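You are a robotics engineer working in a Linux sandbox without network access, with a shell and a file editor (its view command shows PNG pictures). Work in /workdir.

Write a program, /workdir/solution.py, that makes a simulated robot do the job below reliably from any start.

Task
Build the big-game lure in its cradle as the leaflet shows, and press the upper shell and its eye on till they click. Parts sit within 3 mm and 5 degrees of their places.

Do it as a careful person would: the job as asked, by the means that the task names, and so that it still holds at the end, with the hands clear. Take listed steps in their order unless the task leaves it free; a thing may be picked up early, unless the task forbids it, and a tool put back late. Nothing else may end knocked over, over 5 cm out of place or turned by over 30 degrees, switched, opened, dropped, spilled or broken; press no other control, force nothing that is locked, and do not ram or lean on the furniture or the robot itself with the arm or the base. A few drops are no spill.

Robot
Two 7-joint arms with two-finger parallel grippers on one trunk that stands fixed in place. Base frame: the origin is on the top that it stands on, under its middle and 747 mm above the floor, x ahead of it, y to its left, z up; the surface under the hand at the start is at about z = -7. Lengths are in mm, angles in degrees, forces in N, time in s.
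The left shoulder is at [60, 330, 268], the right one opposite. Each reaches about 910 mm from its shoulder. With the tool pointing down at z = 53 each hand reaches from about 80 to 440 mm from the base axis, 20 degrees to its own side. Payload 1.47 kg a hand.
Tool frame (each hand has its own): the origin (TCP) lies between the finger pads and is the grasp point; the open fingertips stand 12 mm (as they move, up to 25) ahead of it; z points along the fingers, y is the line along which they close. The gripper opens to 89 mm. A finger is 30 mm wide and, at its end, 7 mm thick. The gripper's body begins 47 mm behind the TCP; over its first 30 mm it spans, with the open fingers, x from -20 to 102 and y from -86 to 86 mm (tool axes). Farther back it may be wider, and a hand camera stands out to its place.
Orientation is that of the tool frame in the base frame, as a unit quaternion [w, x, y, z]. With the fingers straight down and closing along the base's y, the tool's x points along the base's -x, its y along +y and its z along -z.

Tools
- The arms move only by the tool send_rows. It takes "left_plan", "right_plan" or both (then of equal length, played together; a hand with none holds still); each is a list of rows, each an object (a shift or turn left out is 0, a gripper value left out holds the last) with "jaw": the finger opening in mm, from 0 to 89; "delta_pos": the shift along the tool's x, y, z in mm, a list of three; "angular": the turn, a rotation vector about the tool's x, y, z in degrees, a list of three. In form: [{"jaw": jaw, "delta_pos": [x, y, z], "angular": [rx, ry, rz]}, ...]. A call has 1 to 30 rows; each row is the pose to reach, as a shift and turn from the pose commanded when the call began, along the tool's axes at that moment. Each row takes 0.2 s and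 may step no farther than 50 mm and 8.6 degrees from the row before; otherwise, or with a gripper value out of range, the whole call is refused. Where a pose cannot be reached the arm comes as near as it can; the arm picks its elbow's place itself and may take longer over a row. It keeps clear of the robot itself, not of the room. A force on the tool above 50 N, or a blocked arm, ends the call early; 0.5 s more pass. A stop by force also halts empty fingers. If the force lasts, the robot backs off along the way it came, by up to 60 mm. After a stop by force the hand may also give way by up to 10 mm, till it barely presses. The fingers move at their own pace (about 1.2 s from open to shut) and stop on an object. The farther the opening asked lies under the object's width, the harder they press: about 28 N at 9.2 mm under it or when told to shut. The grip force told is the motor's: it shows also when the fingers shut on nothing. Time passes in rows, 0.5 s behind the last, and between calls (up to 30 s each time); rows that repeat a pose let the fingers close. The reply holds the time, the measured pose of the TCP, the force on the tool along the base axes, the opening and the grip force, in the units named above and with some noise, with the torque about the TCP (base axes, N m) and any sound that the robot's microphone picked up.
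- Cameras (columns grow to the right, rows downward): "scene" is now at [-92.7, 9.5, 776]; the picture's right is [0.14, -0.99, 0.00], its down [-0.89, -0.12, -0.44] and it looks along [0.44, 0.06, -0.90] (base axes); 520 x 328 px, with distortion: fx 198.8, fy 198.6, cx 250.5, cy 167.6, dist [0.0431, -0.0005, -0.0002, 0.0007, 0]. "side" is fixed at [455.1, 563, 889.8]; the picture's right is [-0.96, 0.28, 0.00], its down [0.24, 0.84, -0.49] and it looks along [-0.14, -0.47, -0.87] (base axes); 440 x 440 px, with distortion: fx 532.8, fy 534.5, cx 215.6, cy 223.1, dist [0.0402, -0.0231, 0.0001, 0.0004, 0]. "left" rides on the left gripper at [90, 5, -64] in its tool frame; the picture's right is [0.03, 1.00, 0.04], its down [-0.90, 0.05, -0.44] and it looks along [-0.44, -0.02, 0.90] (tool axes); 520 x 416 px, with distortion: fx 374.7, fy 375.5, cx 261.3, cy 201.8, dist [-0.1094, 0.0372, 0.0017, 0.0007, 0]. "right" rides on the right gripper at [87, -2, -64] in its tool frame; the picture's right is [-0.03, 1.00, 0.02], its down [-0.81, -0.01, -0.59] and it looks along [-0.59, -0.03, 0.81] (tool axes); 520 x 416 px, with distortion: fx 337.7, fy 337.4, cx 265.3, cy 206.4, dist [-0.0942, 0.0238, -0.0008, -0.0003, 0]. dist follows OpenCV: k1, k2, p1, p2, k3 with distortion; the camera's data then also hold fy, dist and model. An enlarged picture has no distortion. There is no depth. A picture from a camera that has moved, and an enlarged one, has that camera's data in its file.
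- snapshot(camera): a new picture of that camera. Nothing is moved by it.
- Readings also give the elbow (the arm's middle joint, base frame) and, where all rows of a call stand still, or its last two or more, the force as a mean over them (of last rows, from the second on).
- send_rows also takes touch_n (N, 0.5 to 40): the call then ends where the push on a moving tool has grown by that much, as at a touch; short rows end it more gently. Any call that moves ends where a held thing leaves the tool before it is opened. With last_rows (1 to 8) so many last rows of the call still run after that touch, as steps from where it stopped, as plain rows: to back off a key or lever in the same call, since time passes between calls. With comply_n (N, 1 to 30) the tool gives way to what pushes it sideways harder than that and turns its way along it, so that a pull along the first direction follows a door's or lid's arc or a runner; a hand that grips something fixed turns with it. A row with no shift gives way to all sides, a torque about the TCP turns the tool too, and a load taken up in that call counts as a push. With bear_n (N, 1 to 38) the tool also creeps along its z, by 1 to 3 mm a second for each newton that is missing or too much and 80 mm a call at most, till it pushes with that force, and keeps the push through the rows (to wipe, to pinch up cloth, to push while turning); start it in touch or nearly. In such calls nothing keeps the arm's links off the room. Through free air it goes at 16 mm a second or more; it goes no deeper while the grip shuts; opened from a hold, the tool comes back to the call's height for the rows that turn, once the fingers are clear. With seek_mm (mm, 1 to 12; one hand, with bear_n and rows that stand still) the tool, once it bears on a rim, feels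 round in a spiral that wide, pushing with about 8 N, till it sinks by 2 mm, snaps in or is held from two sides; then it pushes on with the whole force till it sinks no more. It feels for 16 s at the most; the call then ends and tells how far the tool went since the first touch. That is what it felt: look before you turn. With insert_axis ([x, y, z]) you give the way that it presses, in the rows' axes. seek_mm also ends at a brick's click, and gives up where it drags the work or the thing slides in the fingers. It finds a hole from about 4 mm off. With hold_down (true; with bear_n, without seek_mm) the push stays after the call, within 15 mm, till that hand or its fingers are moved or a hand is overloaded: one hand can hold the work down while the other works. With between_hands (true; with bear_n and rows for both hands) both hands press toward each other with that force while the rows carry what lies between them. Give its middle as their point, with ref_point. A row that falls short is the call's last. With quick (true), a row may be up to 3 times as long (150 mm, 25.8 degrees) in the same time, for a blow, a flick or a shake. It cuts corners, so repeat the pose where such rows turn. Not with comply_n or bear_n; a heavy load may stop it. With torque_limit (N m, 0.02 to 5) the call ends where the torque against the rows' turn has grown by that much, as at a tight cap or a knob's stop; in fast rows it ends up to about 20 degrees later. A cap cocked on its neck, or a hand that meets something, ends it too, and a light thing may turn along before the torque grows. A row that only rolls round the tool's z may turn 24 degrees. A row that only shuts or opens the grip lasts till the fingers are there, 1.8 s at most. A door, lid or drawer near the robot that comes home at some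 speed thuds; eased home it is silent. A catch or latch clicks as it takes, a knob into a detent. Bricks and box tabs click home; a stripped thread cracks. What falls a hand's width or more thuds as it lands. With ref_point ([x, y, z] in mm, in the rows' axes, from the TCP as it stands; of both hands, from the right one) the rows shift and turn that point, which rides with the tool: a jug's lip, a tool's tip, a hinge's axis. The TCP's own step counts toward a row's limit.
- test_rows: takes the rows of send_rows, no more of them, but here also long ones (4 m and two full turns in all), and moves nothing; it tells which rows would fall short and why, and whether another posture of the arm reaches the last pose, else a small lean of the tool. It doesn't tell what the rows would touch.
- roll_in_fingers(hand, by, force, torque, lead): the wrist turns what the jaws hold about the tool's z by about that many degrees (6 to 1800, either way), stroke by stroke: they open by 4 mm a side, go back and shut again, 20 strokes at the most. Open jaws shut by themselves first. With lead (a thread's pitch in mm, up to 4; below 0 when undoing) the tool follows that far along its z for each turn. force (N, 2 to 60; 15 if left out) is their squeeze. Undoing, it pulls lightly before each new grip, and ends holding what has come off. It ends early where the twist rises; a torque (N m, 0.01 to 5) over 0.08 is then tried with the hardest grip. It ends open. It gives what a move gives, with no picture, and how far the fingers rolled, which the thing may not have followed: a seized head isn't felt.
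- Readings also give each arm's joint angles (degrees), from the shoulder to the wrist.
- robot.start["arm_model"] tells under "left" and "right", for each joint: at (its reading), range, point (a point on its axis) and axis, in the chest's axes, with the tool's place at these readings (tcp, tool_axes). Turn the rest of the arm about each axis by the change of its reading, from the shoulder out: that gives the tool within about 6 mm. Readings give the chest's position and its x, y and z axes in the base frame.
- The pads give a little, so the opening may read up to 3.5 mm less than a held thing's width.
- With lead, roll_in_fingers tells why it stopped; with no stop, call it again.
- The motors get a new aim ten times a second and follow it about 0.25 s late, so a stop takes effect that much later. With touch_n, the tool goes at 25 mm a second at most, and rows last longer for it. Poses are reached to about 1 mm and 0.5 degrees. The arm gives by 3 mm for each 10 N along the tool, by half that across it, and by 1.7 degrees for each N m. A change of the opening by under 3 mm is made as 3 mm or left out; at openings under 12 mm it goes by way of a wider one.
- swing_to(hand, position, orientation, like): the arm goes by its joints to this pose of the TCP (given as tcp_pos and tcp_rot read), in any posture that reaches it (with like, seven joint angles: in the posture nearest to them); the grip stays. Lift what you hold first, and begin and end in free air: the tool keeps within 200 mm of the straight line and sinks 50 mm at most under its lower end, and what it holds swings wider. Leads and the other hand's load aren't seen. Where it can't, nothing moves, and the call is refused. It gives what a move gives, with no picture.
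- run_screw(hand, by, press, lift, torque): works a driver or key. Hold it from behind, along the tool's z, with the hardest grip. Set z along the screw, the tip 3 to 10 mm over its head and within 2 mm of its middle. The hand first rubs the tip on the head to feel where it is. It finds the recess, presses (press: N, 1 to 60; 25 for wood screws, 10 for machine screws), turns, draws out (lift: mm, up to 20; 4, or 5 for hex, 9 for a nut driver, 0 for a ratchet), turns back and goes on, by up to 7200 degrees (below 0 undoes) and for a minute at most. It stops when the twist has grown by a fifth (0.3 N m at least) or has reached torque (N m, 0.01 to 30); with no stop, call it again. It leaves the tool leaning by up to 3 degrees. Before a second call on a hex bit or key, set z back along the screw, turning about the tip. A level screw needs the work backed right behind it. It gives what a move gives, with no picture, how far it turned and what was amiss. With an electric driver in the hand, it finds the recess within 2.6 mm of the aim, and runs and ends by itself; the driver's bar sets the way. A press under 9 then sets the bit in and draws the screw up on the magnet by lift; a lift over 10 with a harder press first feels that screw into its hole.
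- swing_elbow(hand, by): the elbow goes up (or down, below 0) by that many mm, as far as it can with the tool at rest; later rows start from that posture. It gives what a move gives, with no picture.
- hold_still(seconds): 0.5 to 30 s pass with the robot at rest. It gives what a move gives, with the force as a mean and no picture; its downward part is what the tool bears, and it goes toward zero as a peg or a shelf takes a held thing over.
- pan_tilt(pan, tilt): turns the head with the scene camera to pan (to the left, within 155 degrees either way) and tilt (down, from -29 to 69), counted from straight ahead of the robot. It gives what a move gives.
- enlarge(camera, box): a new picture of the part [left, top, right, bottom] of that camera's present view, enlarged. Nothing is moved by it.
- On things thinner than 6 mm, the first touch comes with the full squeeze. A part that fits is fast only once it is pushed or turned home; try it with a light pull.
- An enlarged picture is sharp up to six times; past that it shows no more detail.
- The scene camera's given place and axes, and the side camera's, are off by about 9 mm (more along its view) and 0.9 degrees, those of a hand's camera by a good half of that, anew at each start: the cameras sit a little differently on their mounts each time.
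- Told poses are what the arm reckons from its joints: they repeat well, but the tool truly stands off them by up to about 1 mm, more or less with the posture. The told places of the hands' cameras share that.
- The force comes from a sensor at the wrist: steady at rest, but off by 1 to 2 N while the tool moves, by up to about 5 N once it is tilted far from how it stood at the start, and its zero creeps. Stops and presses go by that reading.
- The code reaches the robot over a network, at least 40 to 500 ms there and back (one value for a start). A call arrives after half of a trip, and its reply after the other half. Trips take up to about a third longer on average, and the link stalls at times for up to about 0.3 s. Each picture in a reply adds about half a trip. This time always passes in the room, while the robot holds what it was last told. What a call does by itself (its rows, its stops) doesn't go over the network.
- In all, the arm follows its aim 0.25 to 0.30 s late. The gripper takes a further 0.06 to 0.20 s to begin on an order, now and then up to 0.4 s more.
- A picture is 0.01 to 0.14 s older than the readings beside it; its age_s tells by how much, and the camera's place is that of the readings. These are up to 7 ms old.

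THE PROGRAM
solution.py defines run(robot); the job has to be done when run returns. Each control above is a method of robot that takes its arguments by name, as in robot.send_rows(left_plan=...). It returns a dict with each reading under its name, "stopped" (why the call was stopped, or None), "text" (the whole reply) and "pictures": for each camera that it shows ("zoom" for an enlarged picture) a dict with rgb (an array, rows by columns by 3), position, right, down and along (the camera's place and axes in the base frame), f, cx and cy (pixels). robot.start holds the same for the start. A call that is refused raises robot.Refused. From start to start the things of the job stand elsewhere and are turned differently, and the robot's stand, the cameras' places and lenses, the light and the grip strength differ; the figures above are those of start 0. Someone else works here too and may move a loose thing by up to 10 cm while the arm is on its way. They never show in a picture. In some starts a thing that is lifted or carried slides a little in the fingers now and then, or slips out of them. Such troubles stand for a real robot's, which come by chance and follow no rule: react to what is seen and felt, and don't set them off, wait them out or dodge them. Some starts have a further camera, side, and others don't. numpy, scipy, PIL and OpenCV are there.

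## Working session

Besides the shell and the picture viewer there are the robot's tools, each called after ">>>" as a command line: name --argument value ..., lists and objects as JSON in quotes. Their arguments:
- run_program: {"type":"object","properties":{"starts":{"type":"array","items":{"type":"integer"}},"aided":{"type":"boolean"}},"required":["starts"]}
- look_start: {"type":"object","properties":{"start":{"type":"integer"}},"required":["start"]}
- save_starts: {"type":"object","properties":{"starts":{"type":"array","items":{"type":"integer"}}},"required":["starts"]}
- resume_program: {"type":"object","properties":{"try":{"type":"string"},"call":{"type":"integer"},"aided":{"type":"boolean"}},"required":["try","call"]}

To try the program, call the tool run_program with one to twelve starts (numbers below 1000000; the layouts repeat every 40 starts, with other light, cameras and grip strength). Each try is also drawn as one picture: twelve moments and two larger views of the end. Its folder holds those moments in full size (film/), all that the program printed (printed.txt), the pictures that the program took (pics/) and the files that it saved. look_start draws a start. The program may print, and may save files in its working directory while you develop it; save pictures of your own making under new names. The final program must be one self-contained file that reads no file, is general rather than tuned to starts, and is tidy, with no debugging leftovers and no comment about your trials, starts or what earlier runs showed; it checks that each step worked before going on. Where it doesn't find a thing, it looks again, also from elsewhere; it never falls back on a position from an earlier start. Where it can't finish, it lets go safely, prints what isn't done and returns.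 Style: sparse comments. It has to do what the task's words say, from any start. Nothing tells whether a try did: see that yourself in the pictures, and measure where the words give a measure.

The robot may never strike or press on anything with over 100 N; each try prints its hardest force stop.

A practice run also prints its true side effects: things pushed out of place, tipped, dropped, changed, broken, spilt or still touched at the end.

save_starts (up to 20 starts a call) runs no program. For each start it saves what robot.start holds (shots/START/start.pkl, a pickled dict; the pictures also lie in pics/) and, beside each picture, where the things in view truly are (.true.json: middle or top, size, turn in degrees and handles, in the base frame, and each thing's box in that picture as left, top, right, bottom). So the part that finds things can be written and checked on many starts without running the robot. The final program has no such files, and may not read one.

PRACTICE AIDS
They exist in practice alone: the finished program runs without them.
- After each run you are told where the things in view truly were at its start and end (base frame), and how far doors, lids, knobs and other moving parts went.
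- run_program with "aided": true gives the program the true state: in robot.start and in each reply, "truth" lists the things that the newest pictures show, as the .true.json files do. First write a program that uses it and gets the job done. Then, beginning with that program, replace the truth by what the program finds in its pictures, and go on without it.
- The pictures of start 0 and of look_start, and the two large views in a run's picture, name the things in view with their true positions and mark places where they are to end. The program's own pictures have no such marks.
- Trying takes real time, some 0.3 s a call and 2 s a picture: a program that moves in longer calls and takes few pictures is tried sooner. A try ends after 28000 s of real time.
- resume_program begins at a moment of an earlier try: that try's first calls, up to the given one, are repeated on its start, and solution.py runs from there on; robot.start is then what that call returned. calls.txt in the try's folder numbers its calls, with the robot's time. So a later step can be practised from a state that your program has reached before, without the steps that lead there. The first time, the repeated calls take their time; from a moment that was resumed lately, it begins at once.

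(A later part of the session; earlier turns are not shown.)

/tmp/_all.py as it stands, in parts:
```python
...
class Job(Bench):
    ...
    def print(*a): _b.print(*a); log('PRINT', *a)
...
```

View /workdir/runs/030_start2020/film.png

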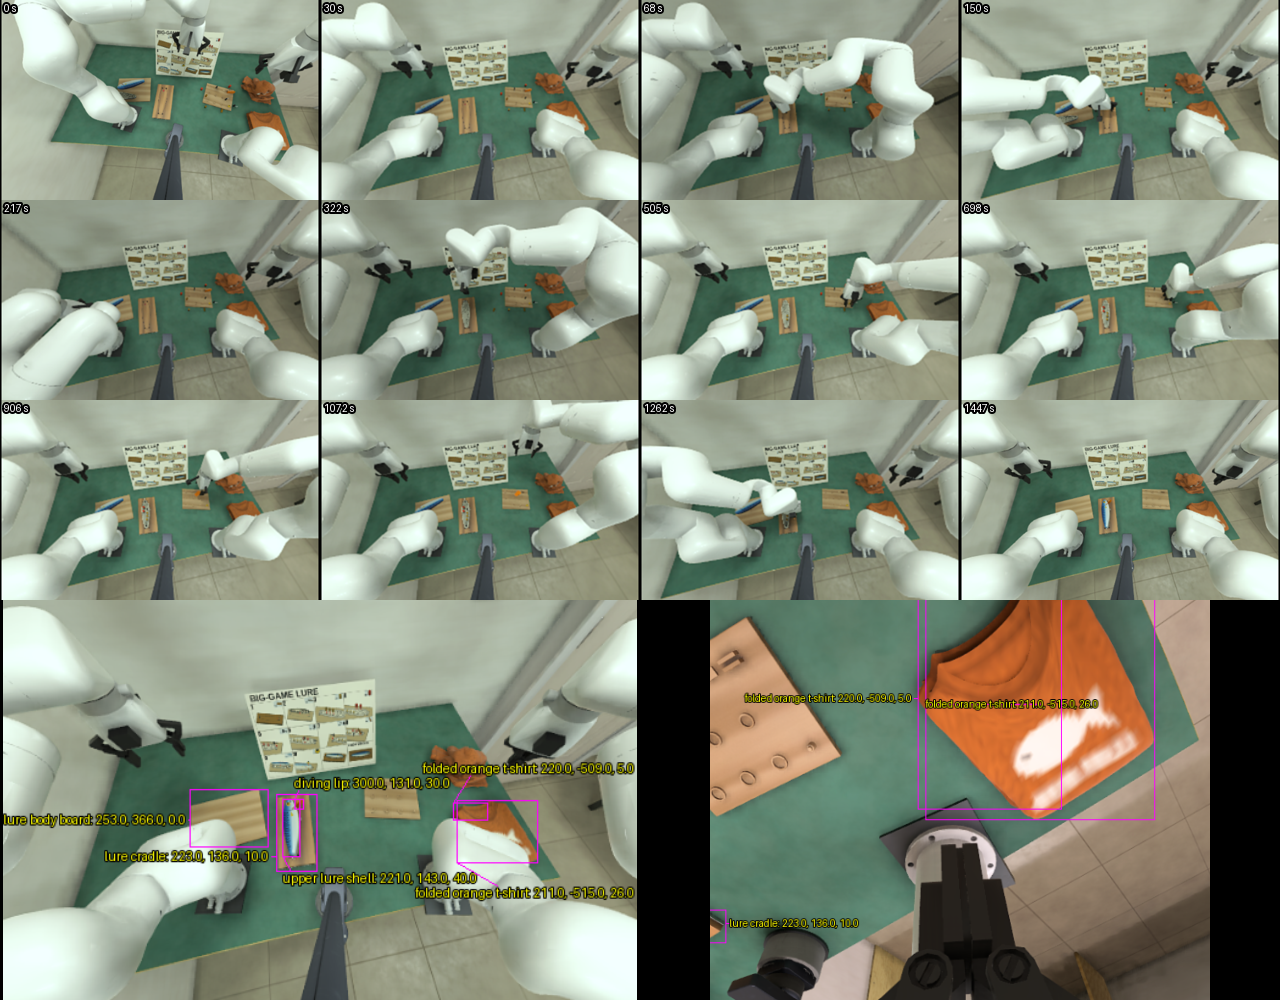

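View /workdir/runs/031_start2013/film.png

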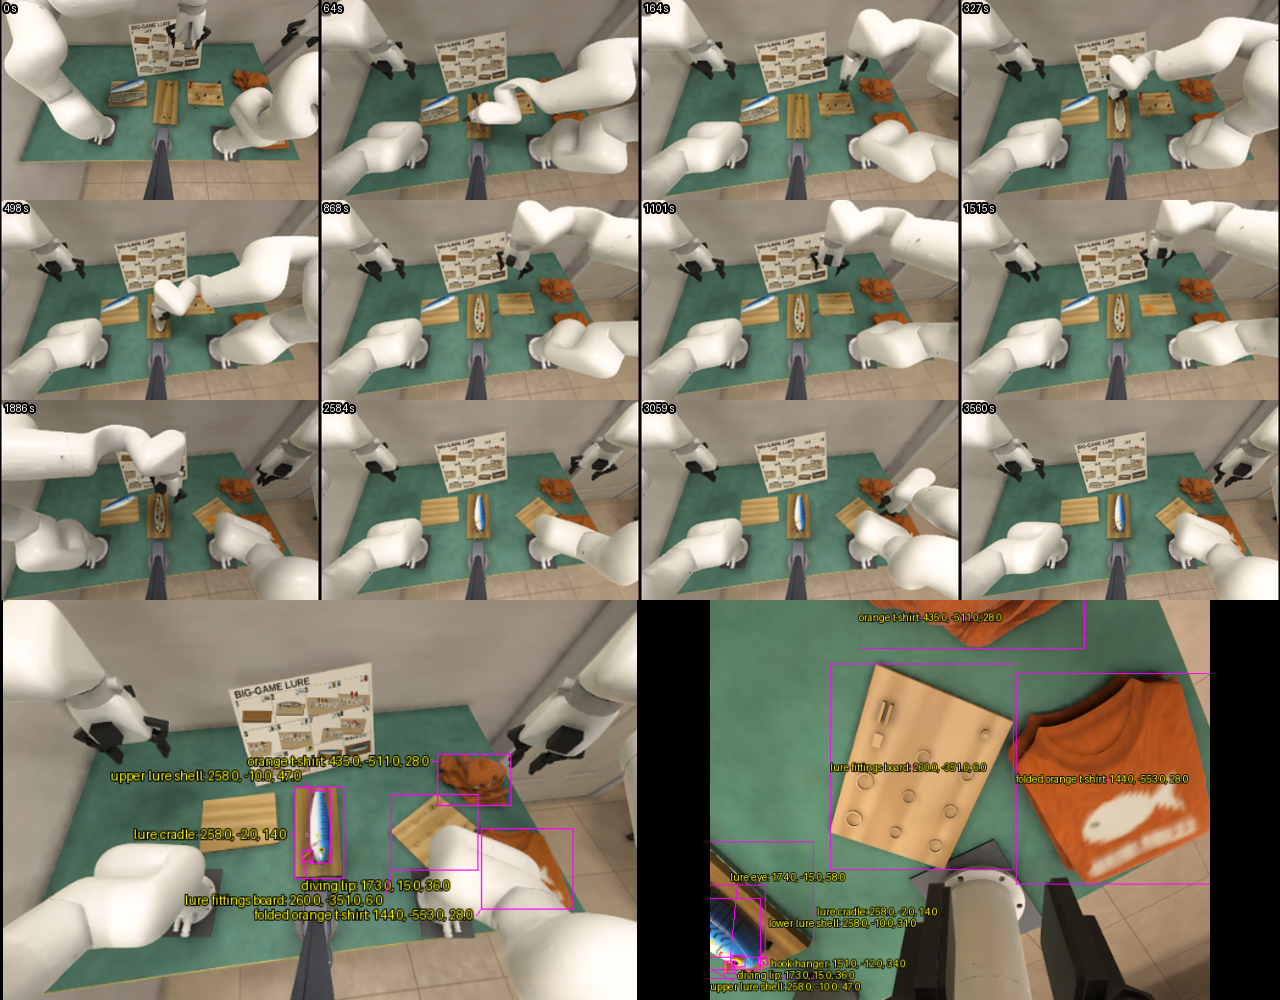

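```bash
cd /workdir; cp -r src bak/src_031; ls runs/031_start2013/pics | grep -c png; ls runs/031_start2013/pics | grep png | sort -n | tail -3; cat runs/031_start2013/pics/$(ls runs/031_start2013/pics | grep json | sort -n | tail -1) | head -c 600; echo; sed -n 21,262p src/d_4job.py
```

```text
583
1902_zoom.png
1903_zoom.png
1904_zoom.png
{"position": [256.5, -137.9, 249.4], "right": [-0.9983, -0.0046, -0.0579], "down": [-0.0338, 0.8565, 0.5152], "along": [0.0472, 0.5163, -0.8551], "f": 781.0, "cx": -31.4, "cy": 115.8, "age_s": 0.103}
    # planning

    def obstacles(self, part):
        """Points of the other parts, and of the surfaces that the fingertips may come close to."""
        slab = grid(*(np.arange(low, high + 1, 5) for low, high in CRADLE_TOP.T), (0, -7, -14)) * self.scale
        fixed = self.fixed_parts()
        others = [other for other in self.loose if other is not part] + [p for p in fixed if "shell" not in p.kind]
        surfaces = [self.ground, self.bumps, apply(self.cradle, slab)] + [p.cloud() for p in fixed if "shell" in p.kind]
        return np.concatenate([other.cloud() for other in others]), np.concatenate(surfaces)

    def gap(self, pose, opening, obstacles):
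        things, surfaces = (hand_gap(pose, opening, points) for points in obstacles)
        corners = apply(inv(self.cradle) @ pose, np.concatenate([grid(*box) for box in hand_boxes(opening)]))
        low, high = CRADLE_TOP * self.scale
        slab = np.c_[low - corners[:, :2], corners[:, :2] - high, corners[:, 2]].max(1).min()
        surfaces = min(surfaces, slab, corners[:, 2].min() + CRADLE_HEIGHT * self.scale)
        return min(things, 3.5 + surfaces, 5.5 + 3 * surfaces)

    def pose_cost(self, arm, pose, width, obstacles, load):
        reach = max(self.room.cost(arm, pose), self.room.cost(arm, self.raised(pose, load)))
        gap = self.gap(pose, width + 6, obstacles) if reach < 70 else 0
        return reach + min(max(0, (5 - gap) / 1.2) ** 2, 100) + 30 * (gap < 0)

    def distrust(self, part, grip):
        """The extra cost of a part, and of a grip on it, that did not work before."""
        return sum(2 + 3 * (norm(rotvec(inv(plan.grip.tool) @ grip.tool)) < 4)
                   for plan in self.tried if norm(plan.part.centre - part.centre) < 8)

    def free_places(self, part, grip):
        """Poses on the cradle's margin, or on the closed lure, at which the part can be let go."""
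        others = [other.cloud()[::3, :2] for other in self.loose + self.fixed_parts() if other is not part]
        taken, places = KDTree(np.concatenate(others)), []
        for spot in FREE_SPOTS + SPOTS_ON_LURE * (part.kind == "eye"):
            for place in round_about(shift(*np.multiply(spot, self.scale)), 30):
                points = apply(place @ grip.rest, part.shape.cloud[::3])
                low = points[points[:, 2] < 1.5, :2] / self.scale
                free = spot in SPOTS_ON_LURE or taken.query(apply(self.cradle, points)[:, :2])[0].min() > 4
                if free and (low > CRADLE_TOP[0]).all() and (low < CRADLE_TOP[1]).all():
                    places.append(self.cradle @ place @ grip.release)
        return places

    def plans_with(self, arm, part, grip, step, near):
        """For one grip: the easiest way to put the part down, with the easiest way to take it from each side."""
        load, obstacles = apply(inv(grip.tool), part.shape.cloud[::7]), self.obstacles(part)

        def costs(poses, held=grip):
            tools = [pose @ held.tool for pose in poses]
            return np.array([self.pose_cost(arm, tool, held.width, obstacles, load) for tool in tools])

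        poses = likenesses(part)
        picks = costs(poses)
        if picks.min() > 70:
            return []
        goals = likenesses(self.in_place(step)) if grip.rest is None else self.free_places(part, grip)
        if not goals:
            return []
        puts = costs(goals)
        if part.lying and grip.rest is grip.release:
            easiest, later = puts.argsort()[:30], righting_grips(part, self.scale)[:3]
            goals = [goals[k] for k in easiest]
            puts = puts[easiest] + [min(20, *(costs(likenesses(self.part(part.kind, goal)), held).min()
                                              for held in later)) for goal in goals]
        if near is not None:
            picks += [min(3, norm(rotvec(inv(near) @ pose @ grip.tool)) / 12) for pose in poses]
        best = [side[picks[side].argmin()] for side in np.array_split(range(len(poses)), min(3, len(poses)))]
        return [Plan(picks[k] + puts.min(), arm, part, grip, poses[k] @ grip.tool, goals[puts.argmin()]) for k in best]

    def plans(self, arms, parts, step, near=None):
        """Ways to bring one of the parts to its place, or to a free spot first; the easiest come first."""
        options, ready = [], []
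        for arm, part in product(arms, parts):
            for grip in grips_for(part, self.scale) if part.kind == step.kind else shifting_grips(part):
                extra = 8 * part.lying + 20 * (arm is not self.arm_for(part.centre)) * (len(arms) > 1)
                options.append((grip.cost + self.distrust(part, grip) + extra, arm, part, grip))
        for least, arm, part, grip in sorted(options, key=lambda option: option[0]):
            while ready and ready[0].cost <= least + 1:
                yield ready.pop(0)
            ready += [plan._replace(cost=plan.cost + least) for plan in self.plans_with(arm, part, grip, step, near)]
            ready.sort(key=lambda plan: plan.cost)
        yield from ready

    def choose(self, arms, parts, step, near=None):
        """The easiest plan that the arm can follow, and the pose above the part."""
        for plan in islice(self.plans(arms, parts, step, near), 60):
            if plan.cost > 70 + self.distrust(plan.part, plan.grip):
                log('plan cost', plan.cost)
                break
            self.use(plan.arm)
            load, put = apply(inv(plan.grip.tool), plan.part.shape.cloud[::7]), plan.goal @ plan.grip.tool
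            above, across = self.raised(plan.tool, load), self.raised(put, load)
            way = self.room.route(plan.arm, plan.arm.pose, above) + [plan.tool, above]
            if plan.arm.can_follow(way + self.room.route(plan.arm, above, across, load) + [put]):
                log('plan', step.name, plan.arm.side, plan.cost, 'tool', plan.tool, 'grip', plan.grip.tool, 'put', put)
                return plan, above
        raise Cornered(step.kind, parts)

    def widest_opening(self, pose, part, width):
        obstacles = self.obstacles(part)
        least = min(4.0, self.gap(pose, width + 6, obstacles) - 0.3)
        return next(width + more for more in (16, 12, 9, 6) if self.gap(pose, width + more, obstacles) >= least)

    # taking

    def examine(self, part, views):
        """Measures the part and its neighbours in close views."""
        near = [other for other in self.loose + self.fixed_parts()[1:] if other is not part
                and norm(other.centre - part.centre) < 40 + part.shape.radius + other.shape.radius]
        fixed = [other for other in near if other not in self.loose]
        pose, share = surest(relocate(part, views, solids_of(group, True)) for group in (near, fixed))
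        if share < (0.8 if part.kind in ROUND else 0.72) and not part.shape.large:
            pixel, level = views[-1].project(part.centre), part.cloud()[:, 2].min()
            readings = readings_at(pixel, part.kind, part.shape, views[-1], level, near, True)
            fits = [relocate(other, views, solids_of(near, True))
                    for other in cheapest_first((-merit, other) for other, merit in readings)[:6]]
            pose, share = surest([(pose, share)] + [(other, merit - 0.08) for other, merit in fits])
        log('examine', part.kind, share, pose, 'moved', apply(pose, part.shape.centre) - part.centre, 'foot', apply(pose, part.shape.cloud)[:, 2].min() - self.table, view=views[-1], parts=[part, *near], scale=self.scale)
        if share < (0.62 if part.kind in ROUND else 0.46 if part.kind == "lip" else 0.52):
            self.forget(part)
            raise Trouble(f"the {part.kind} is not where it was")
        part.pose = pose
        part.settle(views[-1], self.table - (2 if len(views) == 1 else 6))
        board, foot, self.bumps = self.table + BOARD_HEIGHT, part.cloud()[:, 2].min(), NOTHING
        if not part.shape.large and foot < board - 4.5:
            self.bumps = boards_beside(part, near, views, board)
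        elif not part.shape.large and foot < board + 4.5:
            self.bumps = np.concatenate([bumps_around(part, near, view, board) for view in views])
        for other in near:
            if other in self.loose and len(views) > 1 and not other.shape.large:
                pose, share = relocate(other, views, solids_of([part] + [rest for rest in near if rest is not other]))
                if share > 0.6:
                    other.pose = pose
                if coincide(part, other, views[-1]) and not part.shape.large:
                    self.forget(other)

    def close_view(self, part, yaws=()):
        """A view of the part from one of the yaws, or without any from where the hand is."""
        radius, distance, tiles = (125, 260, 2) if part.shape.large else (part.shape.radius + 28, 180, 1)
        points = around(part.centre, radius)
        return self.look_from(points, distance, yaws, tiles=tiles, subject=part) if yaws else self.look(points, tiles)

    def study(self, part):
        self.use(self.arm_for(part.centre))
        first = self.close_view(part, range(-180, 180, 60))
        self.examine(part, [first])
        self.examine(part, [first, self.close_view(part, [tool_yaw(first.tool) + side for side in (-100, 100)])])

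    def approach(self, parts, step):
        """Picks one of the parts, measures it from two sides and gives the plan, with the hand above it."""
        plan, above = self.choose(self.arms, parts, step)
        part = plan.part
        try:
            aside = self.close_view(part, [tool_yaw(above) + side for side in (-80, 80)])
            self.examine(part, [aside])
            for _ in range(3):
                self.move(above, jaw=self.widest_opening(plan.tool, part, plan.grip.width))
                self.examine(part, [aside, self.close_view(part)])
                plan, above = self.choose([self.arm], [part], step, plan.tool)
                if norm(rotvec(inv(self.arm.pose) @ above)) < 25:
                    break
        finally:
            self.tried.append(plan)
        self.move(above, jaw=self.widest_opening(plan.tool, part, plan.grip.width))
        return plan

    def go_for(self, step):
        """Approaches a part for the step, or else a neighbour that may be in its way; gives the plan."""
        for _ in range(2):
            self.search([step.kind])
            parts = [part for part in self.loose if part.kind == step.kind]
            if parts:
                break
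        else:
            raise Lost(f"no {step.kind} is to be seen")
        try:
            return self.approach([part for part in parts if self.over_lure(part.centre)] or parts, step)
        except Cornered as cornered:
            parts = cornered.parts
        for part in parts:
            self.study(part)
        body = KDTree(np.concatenate([part.cloud() for part in parts]))
        others = [other for other in self.loose if other not in parts and not other.shape.large]
        for group in (parts, [other for other in others if body.query(other.cloud())[0].min() < 25]):
            with suppress(Cornered):
                return self.approach(group, step)
        for part in parts:
            self.forget(part)
        raise Cornered(step.kind, parts)

    def take(self, plan):
        """Grips the part and lifts it."""
        arm, part, above, width = self.arm, plan.part, self.arm.aim, plan.grip.width
        opening = self.widest_opening(plan.tool, part, width)
        way_in = shift(*(40 * unit(UP - plan.tool[2, 1] * plan.tool[:3, 1]))) @ plan.tool
        self.forget(part)
        arm.follow([way_in], jaw=opening)
        touched = arm.follow([plan.tool], 3, touch_n=6)
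        if touched and norm((arm.pose - plan.tool)[:3, 3]) > 3:
            raise Trouble(f"the fingers met something above the {part.kind}")
        if part.kind == "lip" and part.lying and not touched:
            # the fingertips feel for the ground, and leave room for how they advance as they shut
            advance = (tip_reach(opening) - tip_reach(width)) * plan.tool[2, 2]
            arm.follow([shift(z=-3 - advance) @ plan.tool], 0.8, touch_n=4)
            arm.follow([shift(z=advance) @ arm.aim])
        stopped = arm.set_jaw(width + 4.5, width + 1.2, width - 2.1, 0)
        log('gripped', arm.opening, width, 'from', opening, 'off', inv(plan.tool) @ arm.pose, arm.force)
        if stopped or not -(10 if width > 30 else 3.6) < arm.opening - width < 3 or arm.opening < 1.2:
            arm.set_jaw(opening)
            raise Trouble(f"the fingers missed the {part.kind}")
        self.origin = plan.tool @ inv(plan.grip.tool)
        x, _, z = apply(inv(arm.pose), plan.tool[:3, 3])
        self.held = self.part(part.kind, shift(x, 0, z) @ inv(plan.grip.tool))
        arm.follow([way_in, above], 12)

    # putting

    def sight_line(self):
        """The way from the camera to the near side of the held part, in the tool frame."""
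        sights = self.held.cloud() - (self.arm.mount @ self.arm.mount_error)[:3, 3]
        return unit(sights[norm(sights) < np.percentile(norm(sights), 20 if self.held.kind == "lip" else 80)].mean(0))

    def sight_held(self, view):
        """Corrects the held part's pose in the hand by the view, in case it has slid."""
        held, shape = self.held, self.held.shape
        pose, across, pads = view.tool @ held.pose, view.tool[:3, 1], apply(view.tool, [0, 0, 18])
        sight = view.tool[:3, :3] @ self.sight_line()
        axes = np.c_[np.cross(across, sight), across, sight]
        sigmas = [2, 1, 2 if shape.large else 0.15] + ([0.2, 0.5, 0.2] if held.kind == "lip" else [1.5] * 3)
        pitches = np.r_[0, -6:7] * (1.5 if shape.large else 4)
        slides = match(shape, [nudged(pose, np.r_[0, 0, 0, pitch * across], pads) for pitch in pitches],
                       view, 16, 0.5, 2)
        if held.kind == "lip" and abs(held.pose[1, 1]) > 0.7 and held.pose[0, 0] > 0:
            # seen edge on from the blade's end, the lip shows only its sideways place
            sigmas, slides = [0.05, 1, 0.05, 0.2, 0.05, 0.2], []
        found, share = fit(shape, pose, [view], sigmas, axes=axes)
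        for slid in slides:
            slid = shift(*(sight * ((pads - apply(slid @ inv(pose), pads)) @ sight))) @ slid
            slid, more = fit(shape, slid, [view], np.multiply(sigmas, 2), (2.5, 2, 1.5, 1, 0.6, 0.4), axes)
            if more > share + 0.12:
                found, share = slid, more
        if held.kind == "hanger":
            found, share = fit(shape, with_ring(shape, found, [view], within=40)[0], [view], sigmas, axes=axes)
        log('held', held.kind[:5], share, view.tool[:3, :3].T @ (apply(found, shape.centre) - apply(pose, shape.centre)), view.tool[:3, :3].T @ rotvec(found @ inv(pose)), 'y', apply(inv(view.tool) @ found, shape.centre)[1])
```

```bash
cd /workdir && cat > off/t_pics.py <<'EOF'
import sys, glob, cv2, numpy as np, json
run, t0, t1, n = sys.argv[1], float(sys.argv[2]), float(sys.argv[3]), int(sys.argv[4])
T = {int(l.split()[0]): float(l.split()[1]) for l in open(f'/workdir/runs/{run}/calls.txt') if l[0].isdigit()}
fs = sorted((int(f.split('/')[-1].split('_')[0]), f) for f in glob.glob(f'/workdir/runs/{run}/pics/*_zoom.png'))
ks = {k for k, _ in fs}
fs = [(k, f) for k, f in fs if t0 <= T.get(k, 0) <= t1 and k - 1 not in ks and k + 1 not in ks]
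print([(k, int(T[k])) for k, _ in fs])
fs = [fs[i] for i in np.unique(np.linspace(0, len(fs) - 1, n).round().astype(int))]
ims = []
for k, f in fs:
    im = cv2.resize(cv2.imread(f), (300, 260), interpolation=cv2.INTER_AREA); cv2.putText(im, f'{k} {T[k]:.0f}s', (4, 16), 0, 0.55, (0, 0, 255), 2); ims.append(im)
while len(ims) % 5: ims.append(0 * ims[0])
cv2.imwrite('/workdir/v/show.png', np.vstack([np.hstack(ims[i:i + 5]) for i in range(0, len(ims), 5)]))
EOF
python3 off/t_pics.py 031_start2013 1330 1890 25
```

```text
[(781, 1380), (785, 1385), (798, 1406), (811, 1426), (814, 1430), (825, 1450), (839, 1463), (842, 1474), (852, 1488), (856, 1490), (865, 1509), (869, 1516), (873, 1519), (901, 1560), (906, 1572), (941, 1624), (946, 1638), (975, 1680), (978, 1687), (986, 1700), (991, 1703), (1022, 1765), (1027, 1768), (1054, 1810), (1057, 1813), (1063, 1824), (1066, 1834)]
```

View /workdir/v/show.png

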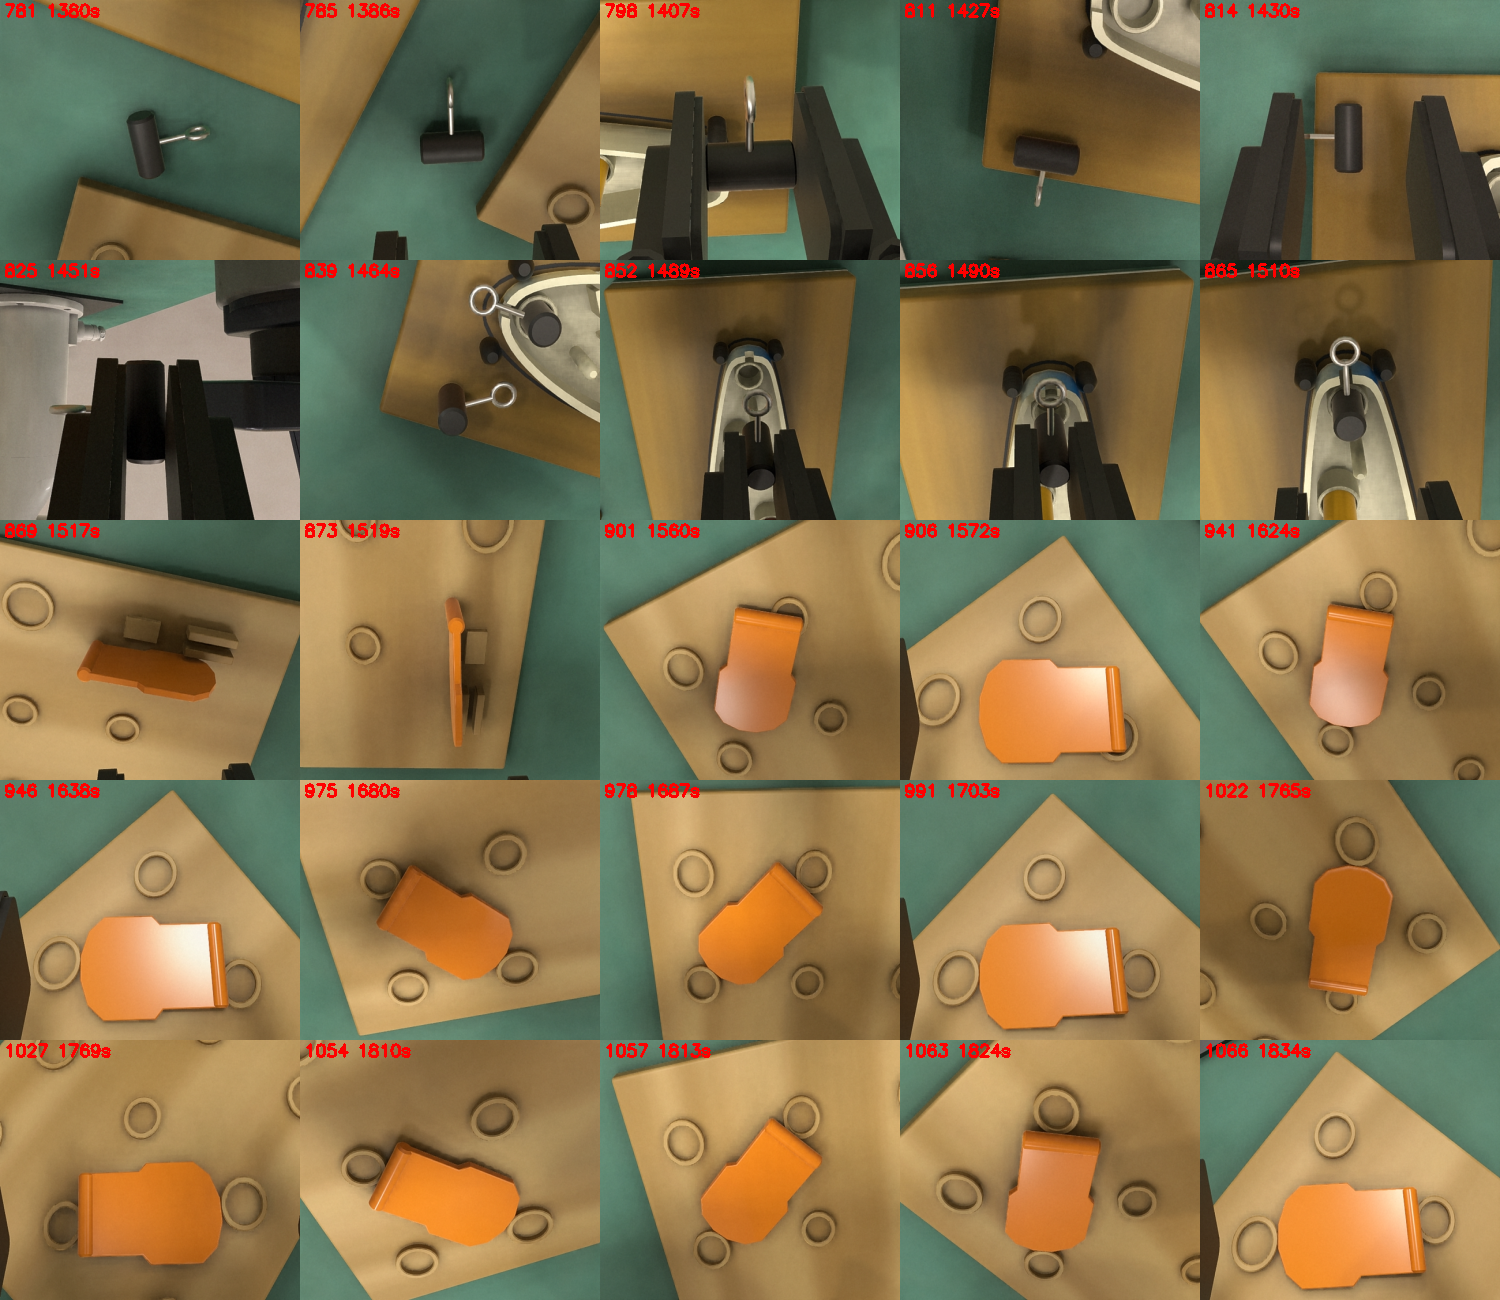

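```bash
cd /workdir && python3 off/t_pics.py 031_start2013 1830 2200 10; cp v/show.png v/show_a.png; python3 off/t_pics.py 031_start2013 560 1390 15; python3 -c "
import cv2,numpy as np
cv2.imwrite('/workdir/v/show_b.png',np.vstack([cv2.imread('/workdir/v/show_a.png'),cv2.imread('/workdir/v/show.png')]))"; awk '$1>=1064 && $1<=1100' runs/031_start2013/calls.txt | tr '\n' ';'; sed -n 1,125p src/d_2grips.py; sed -n 447,475p src/b_vision.py
```

```text
[(1066, 1834), (1103, 1893), (1106, 1894), (1113, 1918), (1130, 1952), (1144, 1977), (1186, 2058), (1189, 2063), (1238, 2150), (1241, 2152), (1252, 2169), (1258, 2177)]
[(329, 560), (338, 575), (342, 579), (345, 588), (357, 601), (361, 622), (369, 633), (374, 645), (377, 651), (405, 690), (408, 694), (418, 709), (423, 715), (445, 772), (451, 782), (454, 788), (476, 827), (481, 842), (488, 845), (513, 895), (516, 896), (544, 964), (548, 966), (571, 1007), (574, 1014), (581, 1018), (609, 1075), (612, 1077), (637, 1123), (640, 1127), (647, 1131), (675, 1185), (678, 1191), (709, 1246), (712, 1254), (719, 1258), (722, 1276), (750, 1324), (753, 1329), (781, 1380), (785, 1385)]
1064 1831.0 s send_rows;1065 1833.5 s send_rows;1066 1834.0 s test_rows;1067 1835.4 s swing_to;1068 1837.8 s swing_to;1069 1840.4 s swing_to;1070 1840.8 s enlarge;1071 1841.7 s test_rows;1072 1843.5 s send_rows;1073 1847.0 s send_rows;1074 1849.7 s send_rows;1075 1851.2 s send_rows;1076 1853.9 s send_rows;1077 1854.4 s test_rows;1078 1856.4 s swing_to;1079 1858.6 s swing_to;1080 1859.1 s test_rows;1081 1859.7 s test_rows;1082 1862.2 s swing_to;1083 1863.7 s swing_to;1084 1864.1 s enlarge;1085 1867.4 s send_rows;1086 1867.9 s test_rows;1087 1870.2 s send_rows;1088 1870.5 s enlarge;1089 1871.1 s enlarge;1090 1871.7 s enlarge;1091 1872.3 s enlarge;1092 1872.9 s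 enlarge;1093 1873.5 s enlarge;1094 1874.1 s enlarge;1095 1874.8 s enlarge;1096 1875.5 s enlarge;1097 1886.4 s test_rows;1098 1889.8 s swing_to;1099 1891.0 s send_rows;1100 1891.4 s enlarge;

# ---------------------------------------------------------------- grips

# for a part that goes to a free spot first, release and rest are its poses there as it is let go and afterwards
Grip = namedtuple("Grip", "cost tool width release rest", defaults=(None, None))
Plan = namedtuple("Plan", "cost arm part grip tool goal")


def grip_width(kind, scale):
    widths = {"lower shell": 55.5, "upper shell": 55.5, "lip": 2.76, "eye": 14.4}
    return scale * (widths.get(kind) or 2 * CYLINDERS[kind][0])


def pinch(x, z, yaw, lean, offset, width):
    """Tool pose in a part's frame, with the fingers' lowest corner at height z and their tips offset from x."""
    corner = 15.5 * abs(np.sin(np.radians(lean)))
    return shift(x, 0, z + corner) @ turn(z=yaw) @ shift(offset) @ facing_down(0, lean) @ shift(z=-tip_reach(width))


def edge_rise(lean, offset):
    """How far above their lowest corner the ends of fingers that pinch so pass the part's middle."""
    return max(0, 15.5 * abs(np.sin(np.radians(lean))) - offset * np.tan(np.radians(lean)))


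def upright_grips(kind, scale):
    """Ways to hold a part so that it can be set into its place."""
    leans, offsets, width = (0, -10, 10, -20, 20, -30, 30, 45), [0], grip_width(kind, scale)
    if "shell" in kind:
        heights = (-11, -8, -5.5) if kind == "lower shell" else (1.5, 3.5, 5.5)
        spots = [(abs(x - 15) / 12 + k, x * scale, z, yaw)
                 for x in (15, 0, 30, -15, -30) for k, z in enumerate(heights) for yaw in (0, 180)]
        leans = (0, -10, 10, -20, 20, 30, 42)
    elif kind == "lip":
        spots = [(abs(x - 26) / 8 + 5 * (yaw == 0), x * scale, 2.5, yaw) for x in (22, 28, 36, 44) for yaw in (0, 180)]
    elif kind == "eye":
        spots, offsets = [(0, 0, -0.8, 0), (1, 0, 0.4, 0)], (0, -6, 6, -11, 11)
    else:
        yaws, offsets = range(-180, 180, 15) if kind == "hanger" else [0], (0, -6, 6, -11, 11)
        spots = [(abs(yaw) / 180 + (abs(yaw) > 95), 0, 2 - SHELL_FLOOR * scale, yaw) for yaw in yaws]
    grips, most_rise = [], 1.7 if kind == "eye" else 3
    for (cost, x, z, yaw), lean, offset in product(spots, leans, offsets):
        if kind == "lower shell":
            z = max(z - edge_rise(lean, offset), 1.5 - SHELL_HEIGHT * scale)
        if len(offsets) == 1 or edge_rise(lean, offset) < most_rise and abs(offset) < 14 * np.cos(np.radians(lean)):
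            cost += max(lean / 10, -lean / 7) + abs(offset) / 8
            grips.append(Grip(cost, pinch(x, z, yaw, lean, offset, width), width))
    return grips


def righting_grips(part, scale):
    """Ways to hold a fallen part so that it can be turned by a quarter, or so far that it tips on by itself."""
    width = grip_width(part.kind, scale)
    # a foot is a frame in the part: now the ground is depth along its x, afterwards it is the plane z = 0
    feet, depth, stance = [np.eye(4)], width / 2, np.eye(4)
    # the fingers' slant from the foot's z, their height above the ground now and afterwards, the tilt at release
    ways = [(slant, 1, 1.5, 0) for slant in (35, 40, 45)] + [(80, 1, 15 * scale, 11), (90, 1, 15 * scale, 14)]
    if part.kind == "hanger":
        feet, ways[1:3] = [turn(z=90), turn(z=-90)], [(40, 1, 0.5, 0), (45, 1, -0.7, 0)]
    elif part.kind == "lip":
        feet = [shift(25.07 * scale, 0, -16.7 * scale) @ turn(z=yaw) for yaw in (90, -90)]
        depth, width, stance = 2 * scale, 55.45 * scale, turn(y=-7)
        ways = [(slant, -0.2, 2, 0) for slant in (30, 35, 40, 45)]
    elif part.kind == "eye" and part.pose[2, 2] < -0.7:
        feet, depth = [shift(depth, 0, 3.7 * scale) @ turn(y=-90)], 3.7 * scale
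        ways = [(90, 1.5, 1.5, 1), (90, 1.5, 1.5, 7), (82, 0.7, 1.5, 1), (82, 0.7, 1.5, 8)]
    elif part.kind == "eye":
        ways = [(90, 3, 0, 20), (90, 3.5, -1.5, 40), (100, 3.5, -1.5, 45), (110, 3.5, -1.5, 50)]
    else:
        ways += [(30, 1, 1.5, 0), (52, 1, 1.5, 10), (60, 1, 1.5, 8), (70, 1, 1.5, 8)]
    grips = []
    for foot, (slant, now, afterwards, tilt) in product(feet, ways):
        tips = depth - now - 15.5 * abs(np.cos(np.radians(slant)))
        tool = pinch(tips, afterwards, *((180, -slant) if slant < 55 else (0, slant)), 0, width)
        rest = inv(foot) @ nudged(np.eye(4), np.r_[0, 0, 0, rotvec(stance)], foot[:3, 3])
        drop = 0 if tilt else max(0, 1.5 - afterwards)
        release = shift(depth, 0, drop) @ turn(y=tilt) @ shift(-depth) @ rest
        grips.append(Grip(tilt / 8 + drop / 2, foot @ tool, width, release, rest))
    return grips


def shifting_grips(part):
    """Ways to hold a part that is hard to get at, just to move it to a free spot as it lies."""
    up = likenesses(part)[0][2, :3]
    rest = max([turn(x=90 * k) for k in range(4)] + [turn(y=90), turn(y=-90)], key=lambda pose: pose[2, :3] @ up)
    corners = apply(rest, np.concatenate([solid.corners for solid in part.shape.solids]))
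    size = np.ptp(corners, axis=0)
    rest = shift(*-(corners.min(0) + size * [0.5, 0.5, 0])) @ rest
    depth, ends, grips = max(size[2] / 8, size[2] - 23), [(rest, rest)], []
    if part.kind == "lip" and abs(rest[2, 0]) > 0.7:
        ends = [tuple(shift(0, side * size[2] / 2, z) @ turn(x=side * tilt) @ rest for z, tilt in ((1, 50), (2.6, 90)))
                for side in (-1, 1)]
    for yaw, lean, offset, shallow in product((0, 180, 90, -90), (0, -20, 20, 40), (0, -7, 7, -12, 12, -20, 20),
                                              range(1 + (part.kind in CYLINDERS))):
        width, length = size[:2] if yaw % 180 else size[1::-1]
        if part.kind in ROUND and abs(up[2]) > 0.7 and yaw % 180:
            continue
        overhang = 8 * (part.kind in CYLINDERS and length > 1.5 * width and abs(up[2]) < 0.7)
        z = depth + shallow * size[2] / 4
        if (width > 10 and z + edge_rise(lean, offset) < depth + min(0.3 * size[2], 8)
                and abs(offset) < 14 * np.cos(np.radians(lean)) + overhang):
            cost = 15 + abs(lean) / 10 + abs(offset) / 8 + (yaw % 180 > 0) + 5 * shallow + 4 * (abs(offset) > 14)
            for skew, end in product((0, -15, 15) if part.kind in CYLINDERS and width > 1.5 * length else [0], ends):
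                span = width + abs(skew) / 12
                grips.append(Grip(cost + abs(skew) / 3, inv(rest) @ pinch(0, z, yaw + skew, lean, offset, span),
                                  span, *end))
    return [grip for grip in grips if hand_gap(grip.tool, grip.width, part.shape.wire[:, :3]) > 2]


def grips_for(part, scale):
    if part.shape.large:
        return upright_grips(part.kind, scale)
    on_edge = part.kind == "lip" and abs(part.pose[2, 1]) < 0.75
    return ((upright_grips(part.kind, scale) if on_edge or not part.lying else righting_grips(part, scale))
            + shifting_grips(part))


def likenesses(part):
    """Poses of the part that are as good as its own."""
    if abs(part.pose[2, 2]) > 0.7:
        return round_about(part.pose) if part.kind in ROUND else [part.pose]
    pose = part.pose @ turn(z=heading(-part.pose[2])) if part.kind in ROUND else part.pose
    if part.kind == "eye":
        return [pose]
    return [pose, nudged(pose, np.r_[0, 0, 0, 180 * pose[:3, 0]], part.centre)]

def bumps_around(part, others, view, level):
    """Points on the rings and blocks that the board has near the part."""
    flat, points = view.plan(np.array([*part.centre[:2], level + 2]), part.shape.radius + 22, 0.7)
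    free = view.shows(points.reshape(-1, 3), solids_of([part, *others]), 1.5).reshape(flat.shape[:2])
    slope = np.hypot(*np.gradient(np.log(flat.clip(0).sum(2) + 30)))
    return points[(slope > 0.07) & grown(free & ~green(flat), -3)]


def boards_beside(part, others, views, level):
    """Points on the boards that stand near a part on the mat."""
    steps = np.arange(-1, 1, 0.03) * (part.shape.radius + 22)
    points = grid(part.centre[0] + steps, part.centre[1] + steps, [level])
    seen = np.array([view.shows(points, solids_of([part, *others], True), 2) for view in views])
    wood = np.array([wooden(view.colours(points)) for view in views])
    boards = (seen.any(0) & (wood | ~seen).all(0)).reshape(len(steps), -1)
    return points[grown(grown(boards, -1.5), 1.5).ravel()]


def raised_ground(view, table, parts):
    """Points on the boards and cloths that the view shows."""
    flat, points = view.plan(view.on_level(view.rays(view.size / 2), table + BOARD_HEIGHT), 300, 3.0)
    blockers = [(solid, part.pose) for part in parts for solid in part.shape.solids]
    free = view.shows(points.reshape(-1, 3), blockers, 1.0).reshape(flat.shape[:2])
    boards = grown(grown(wooden(flat) & free, -2.5), 2.1)
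    cloths = grown(grown((flat[..., 1] < 0.53 * flat[..., 0]) & free, -8), 5)
    cloths[::2] = cloths[:, ::2] = False
    return np.concatenate([points[boards]] + [points[cloths] + z * UP for z in (20, 40, 60)])
```

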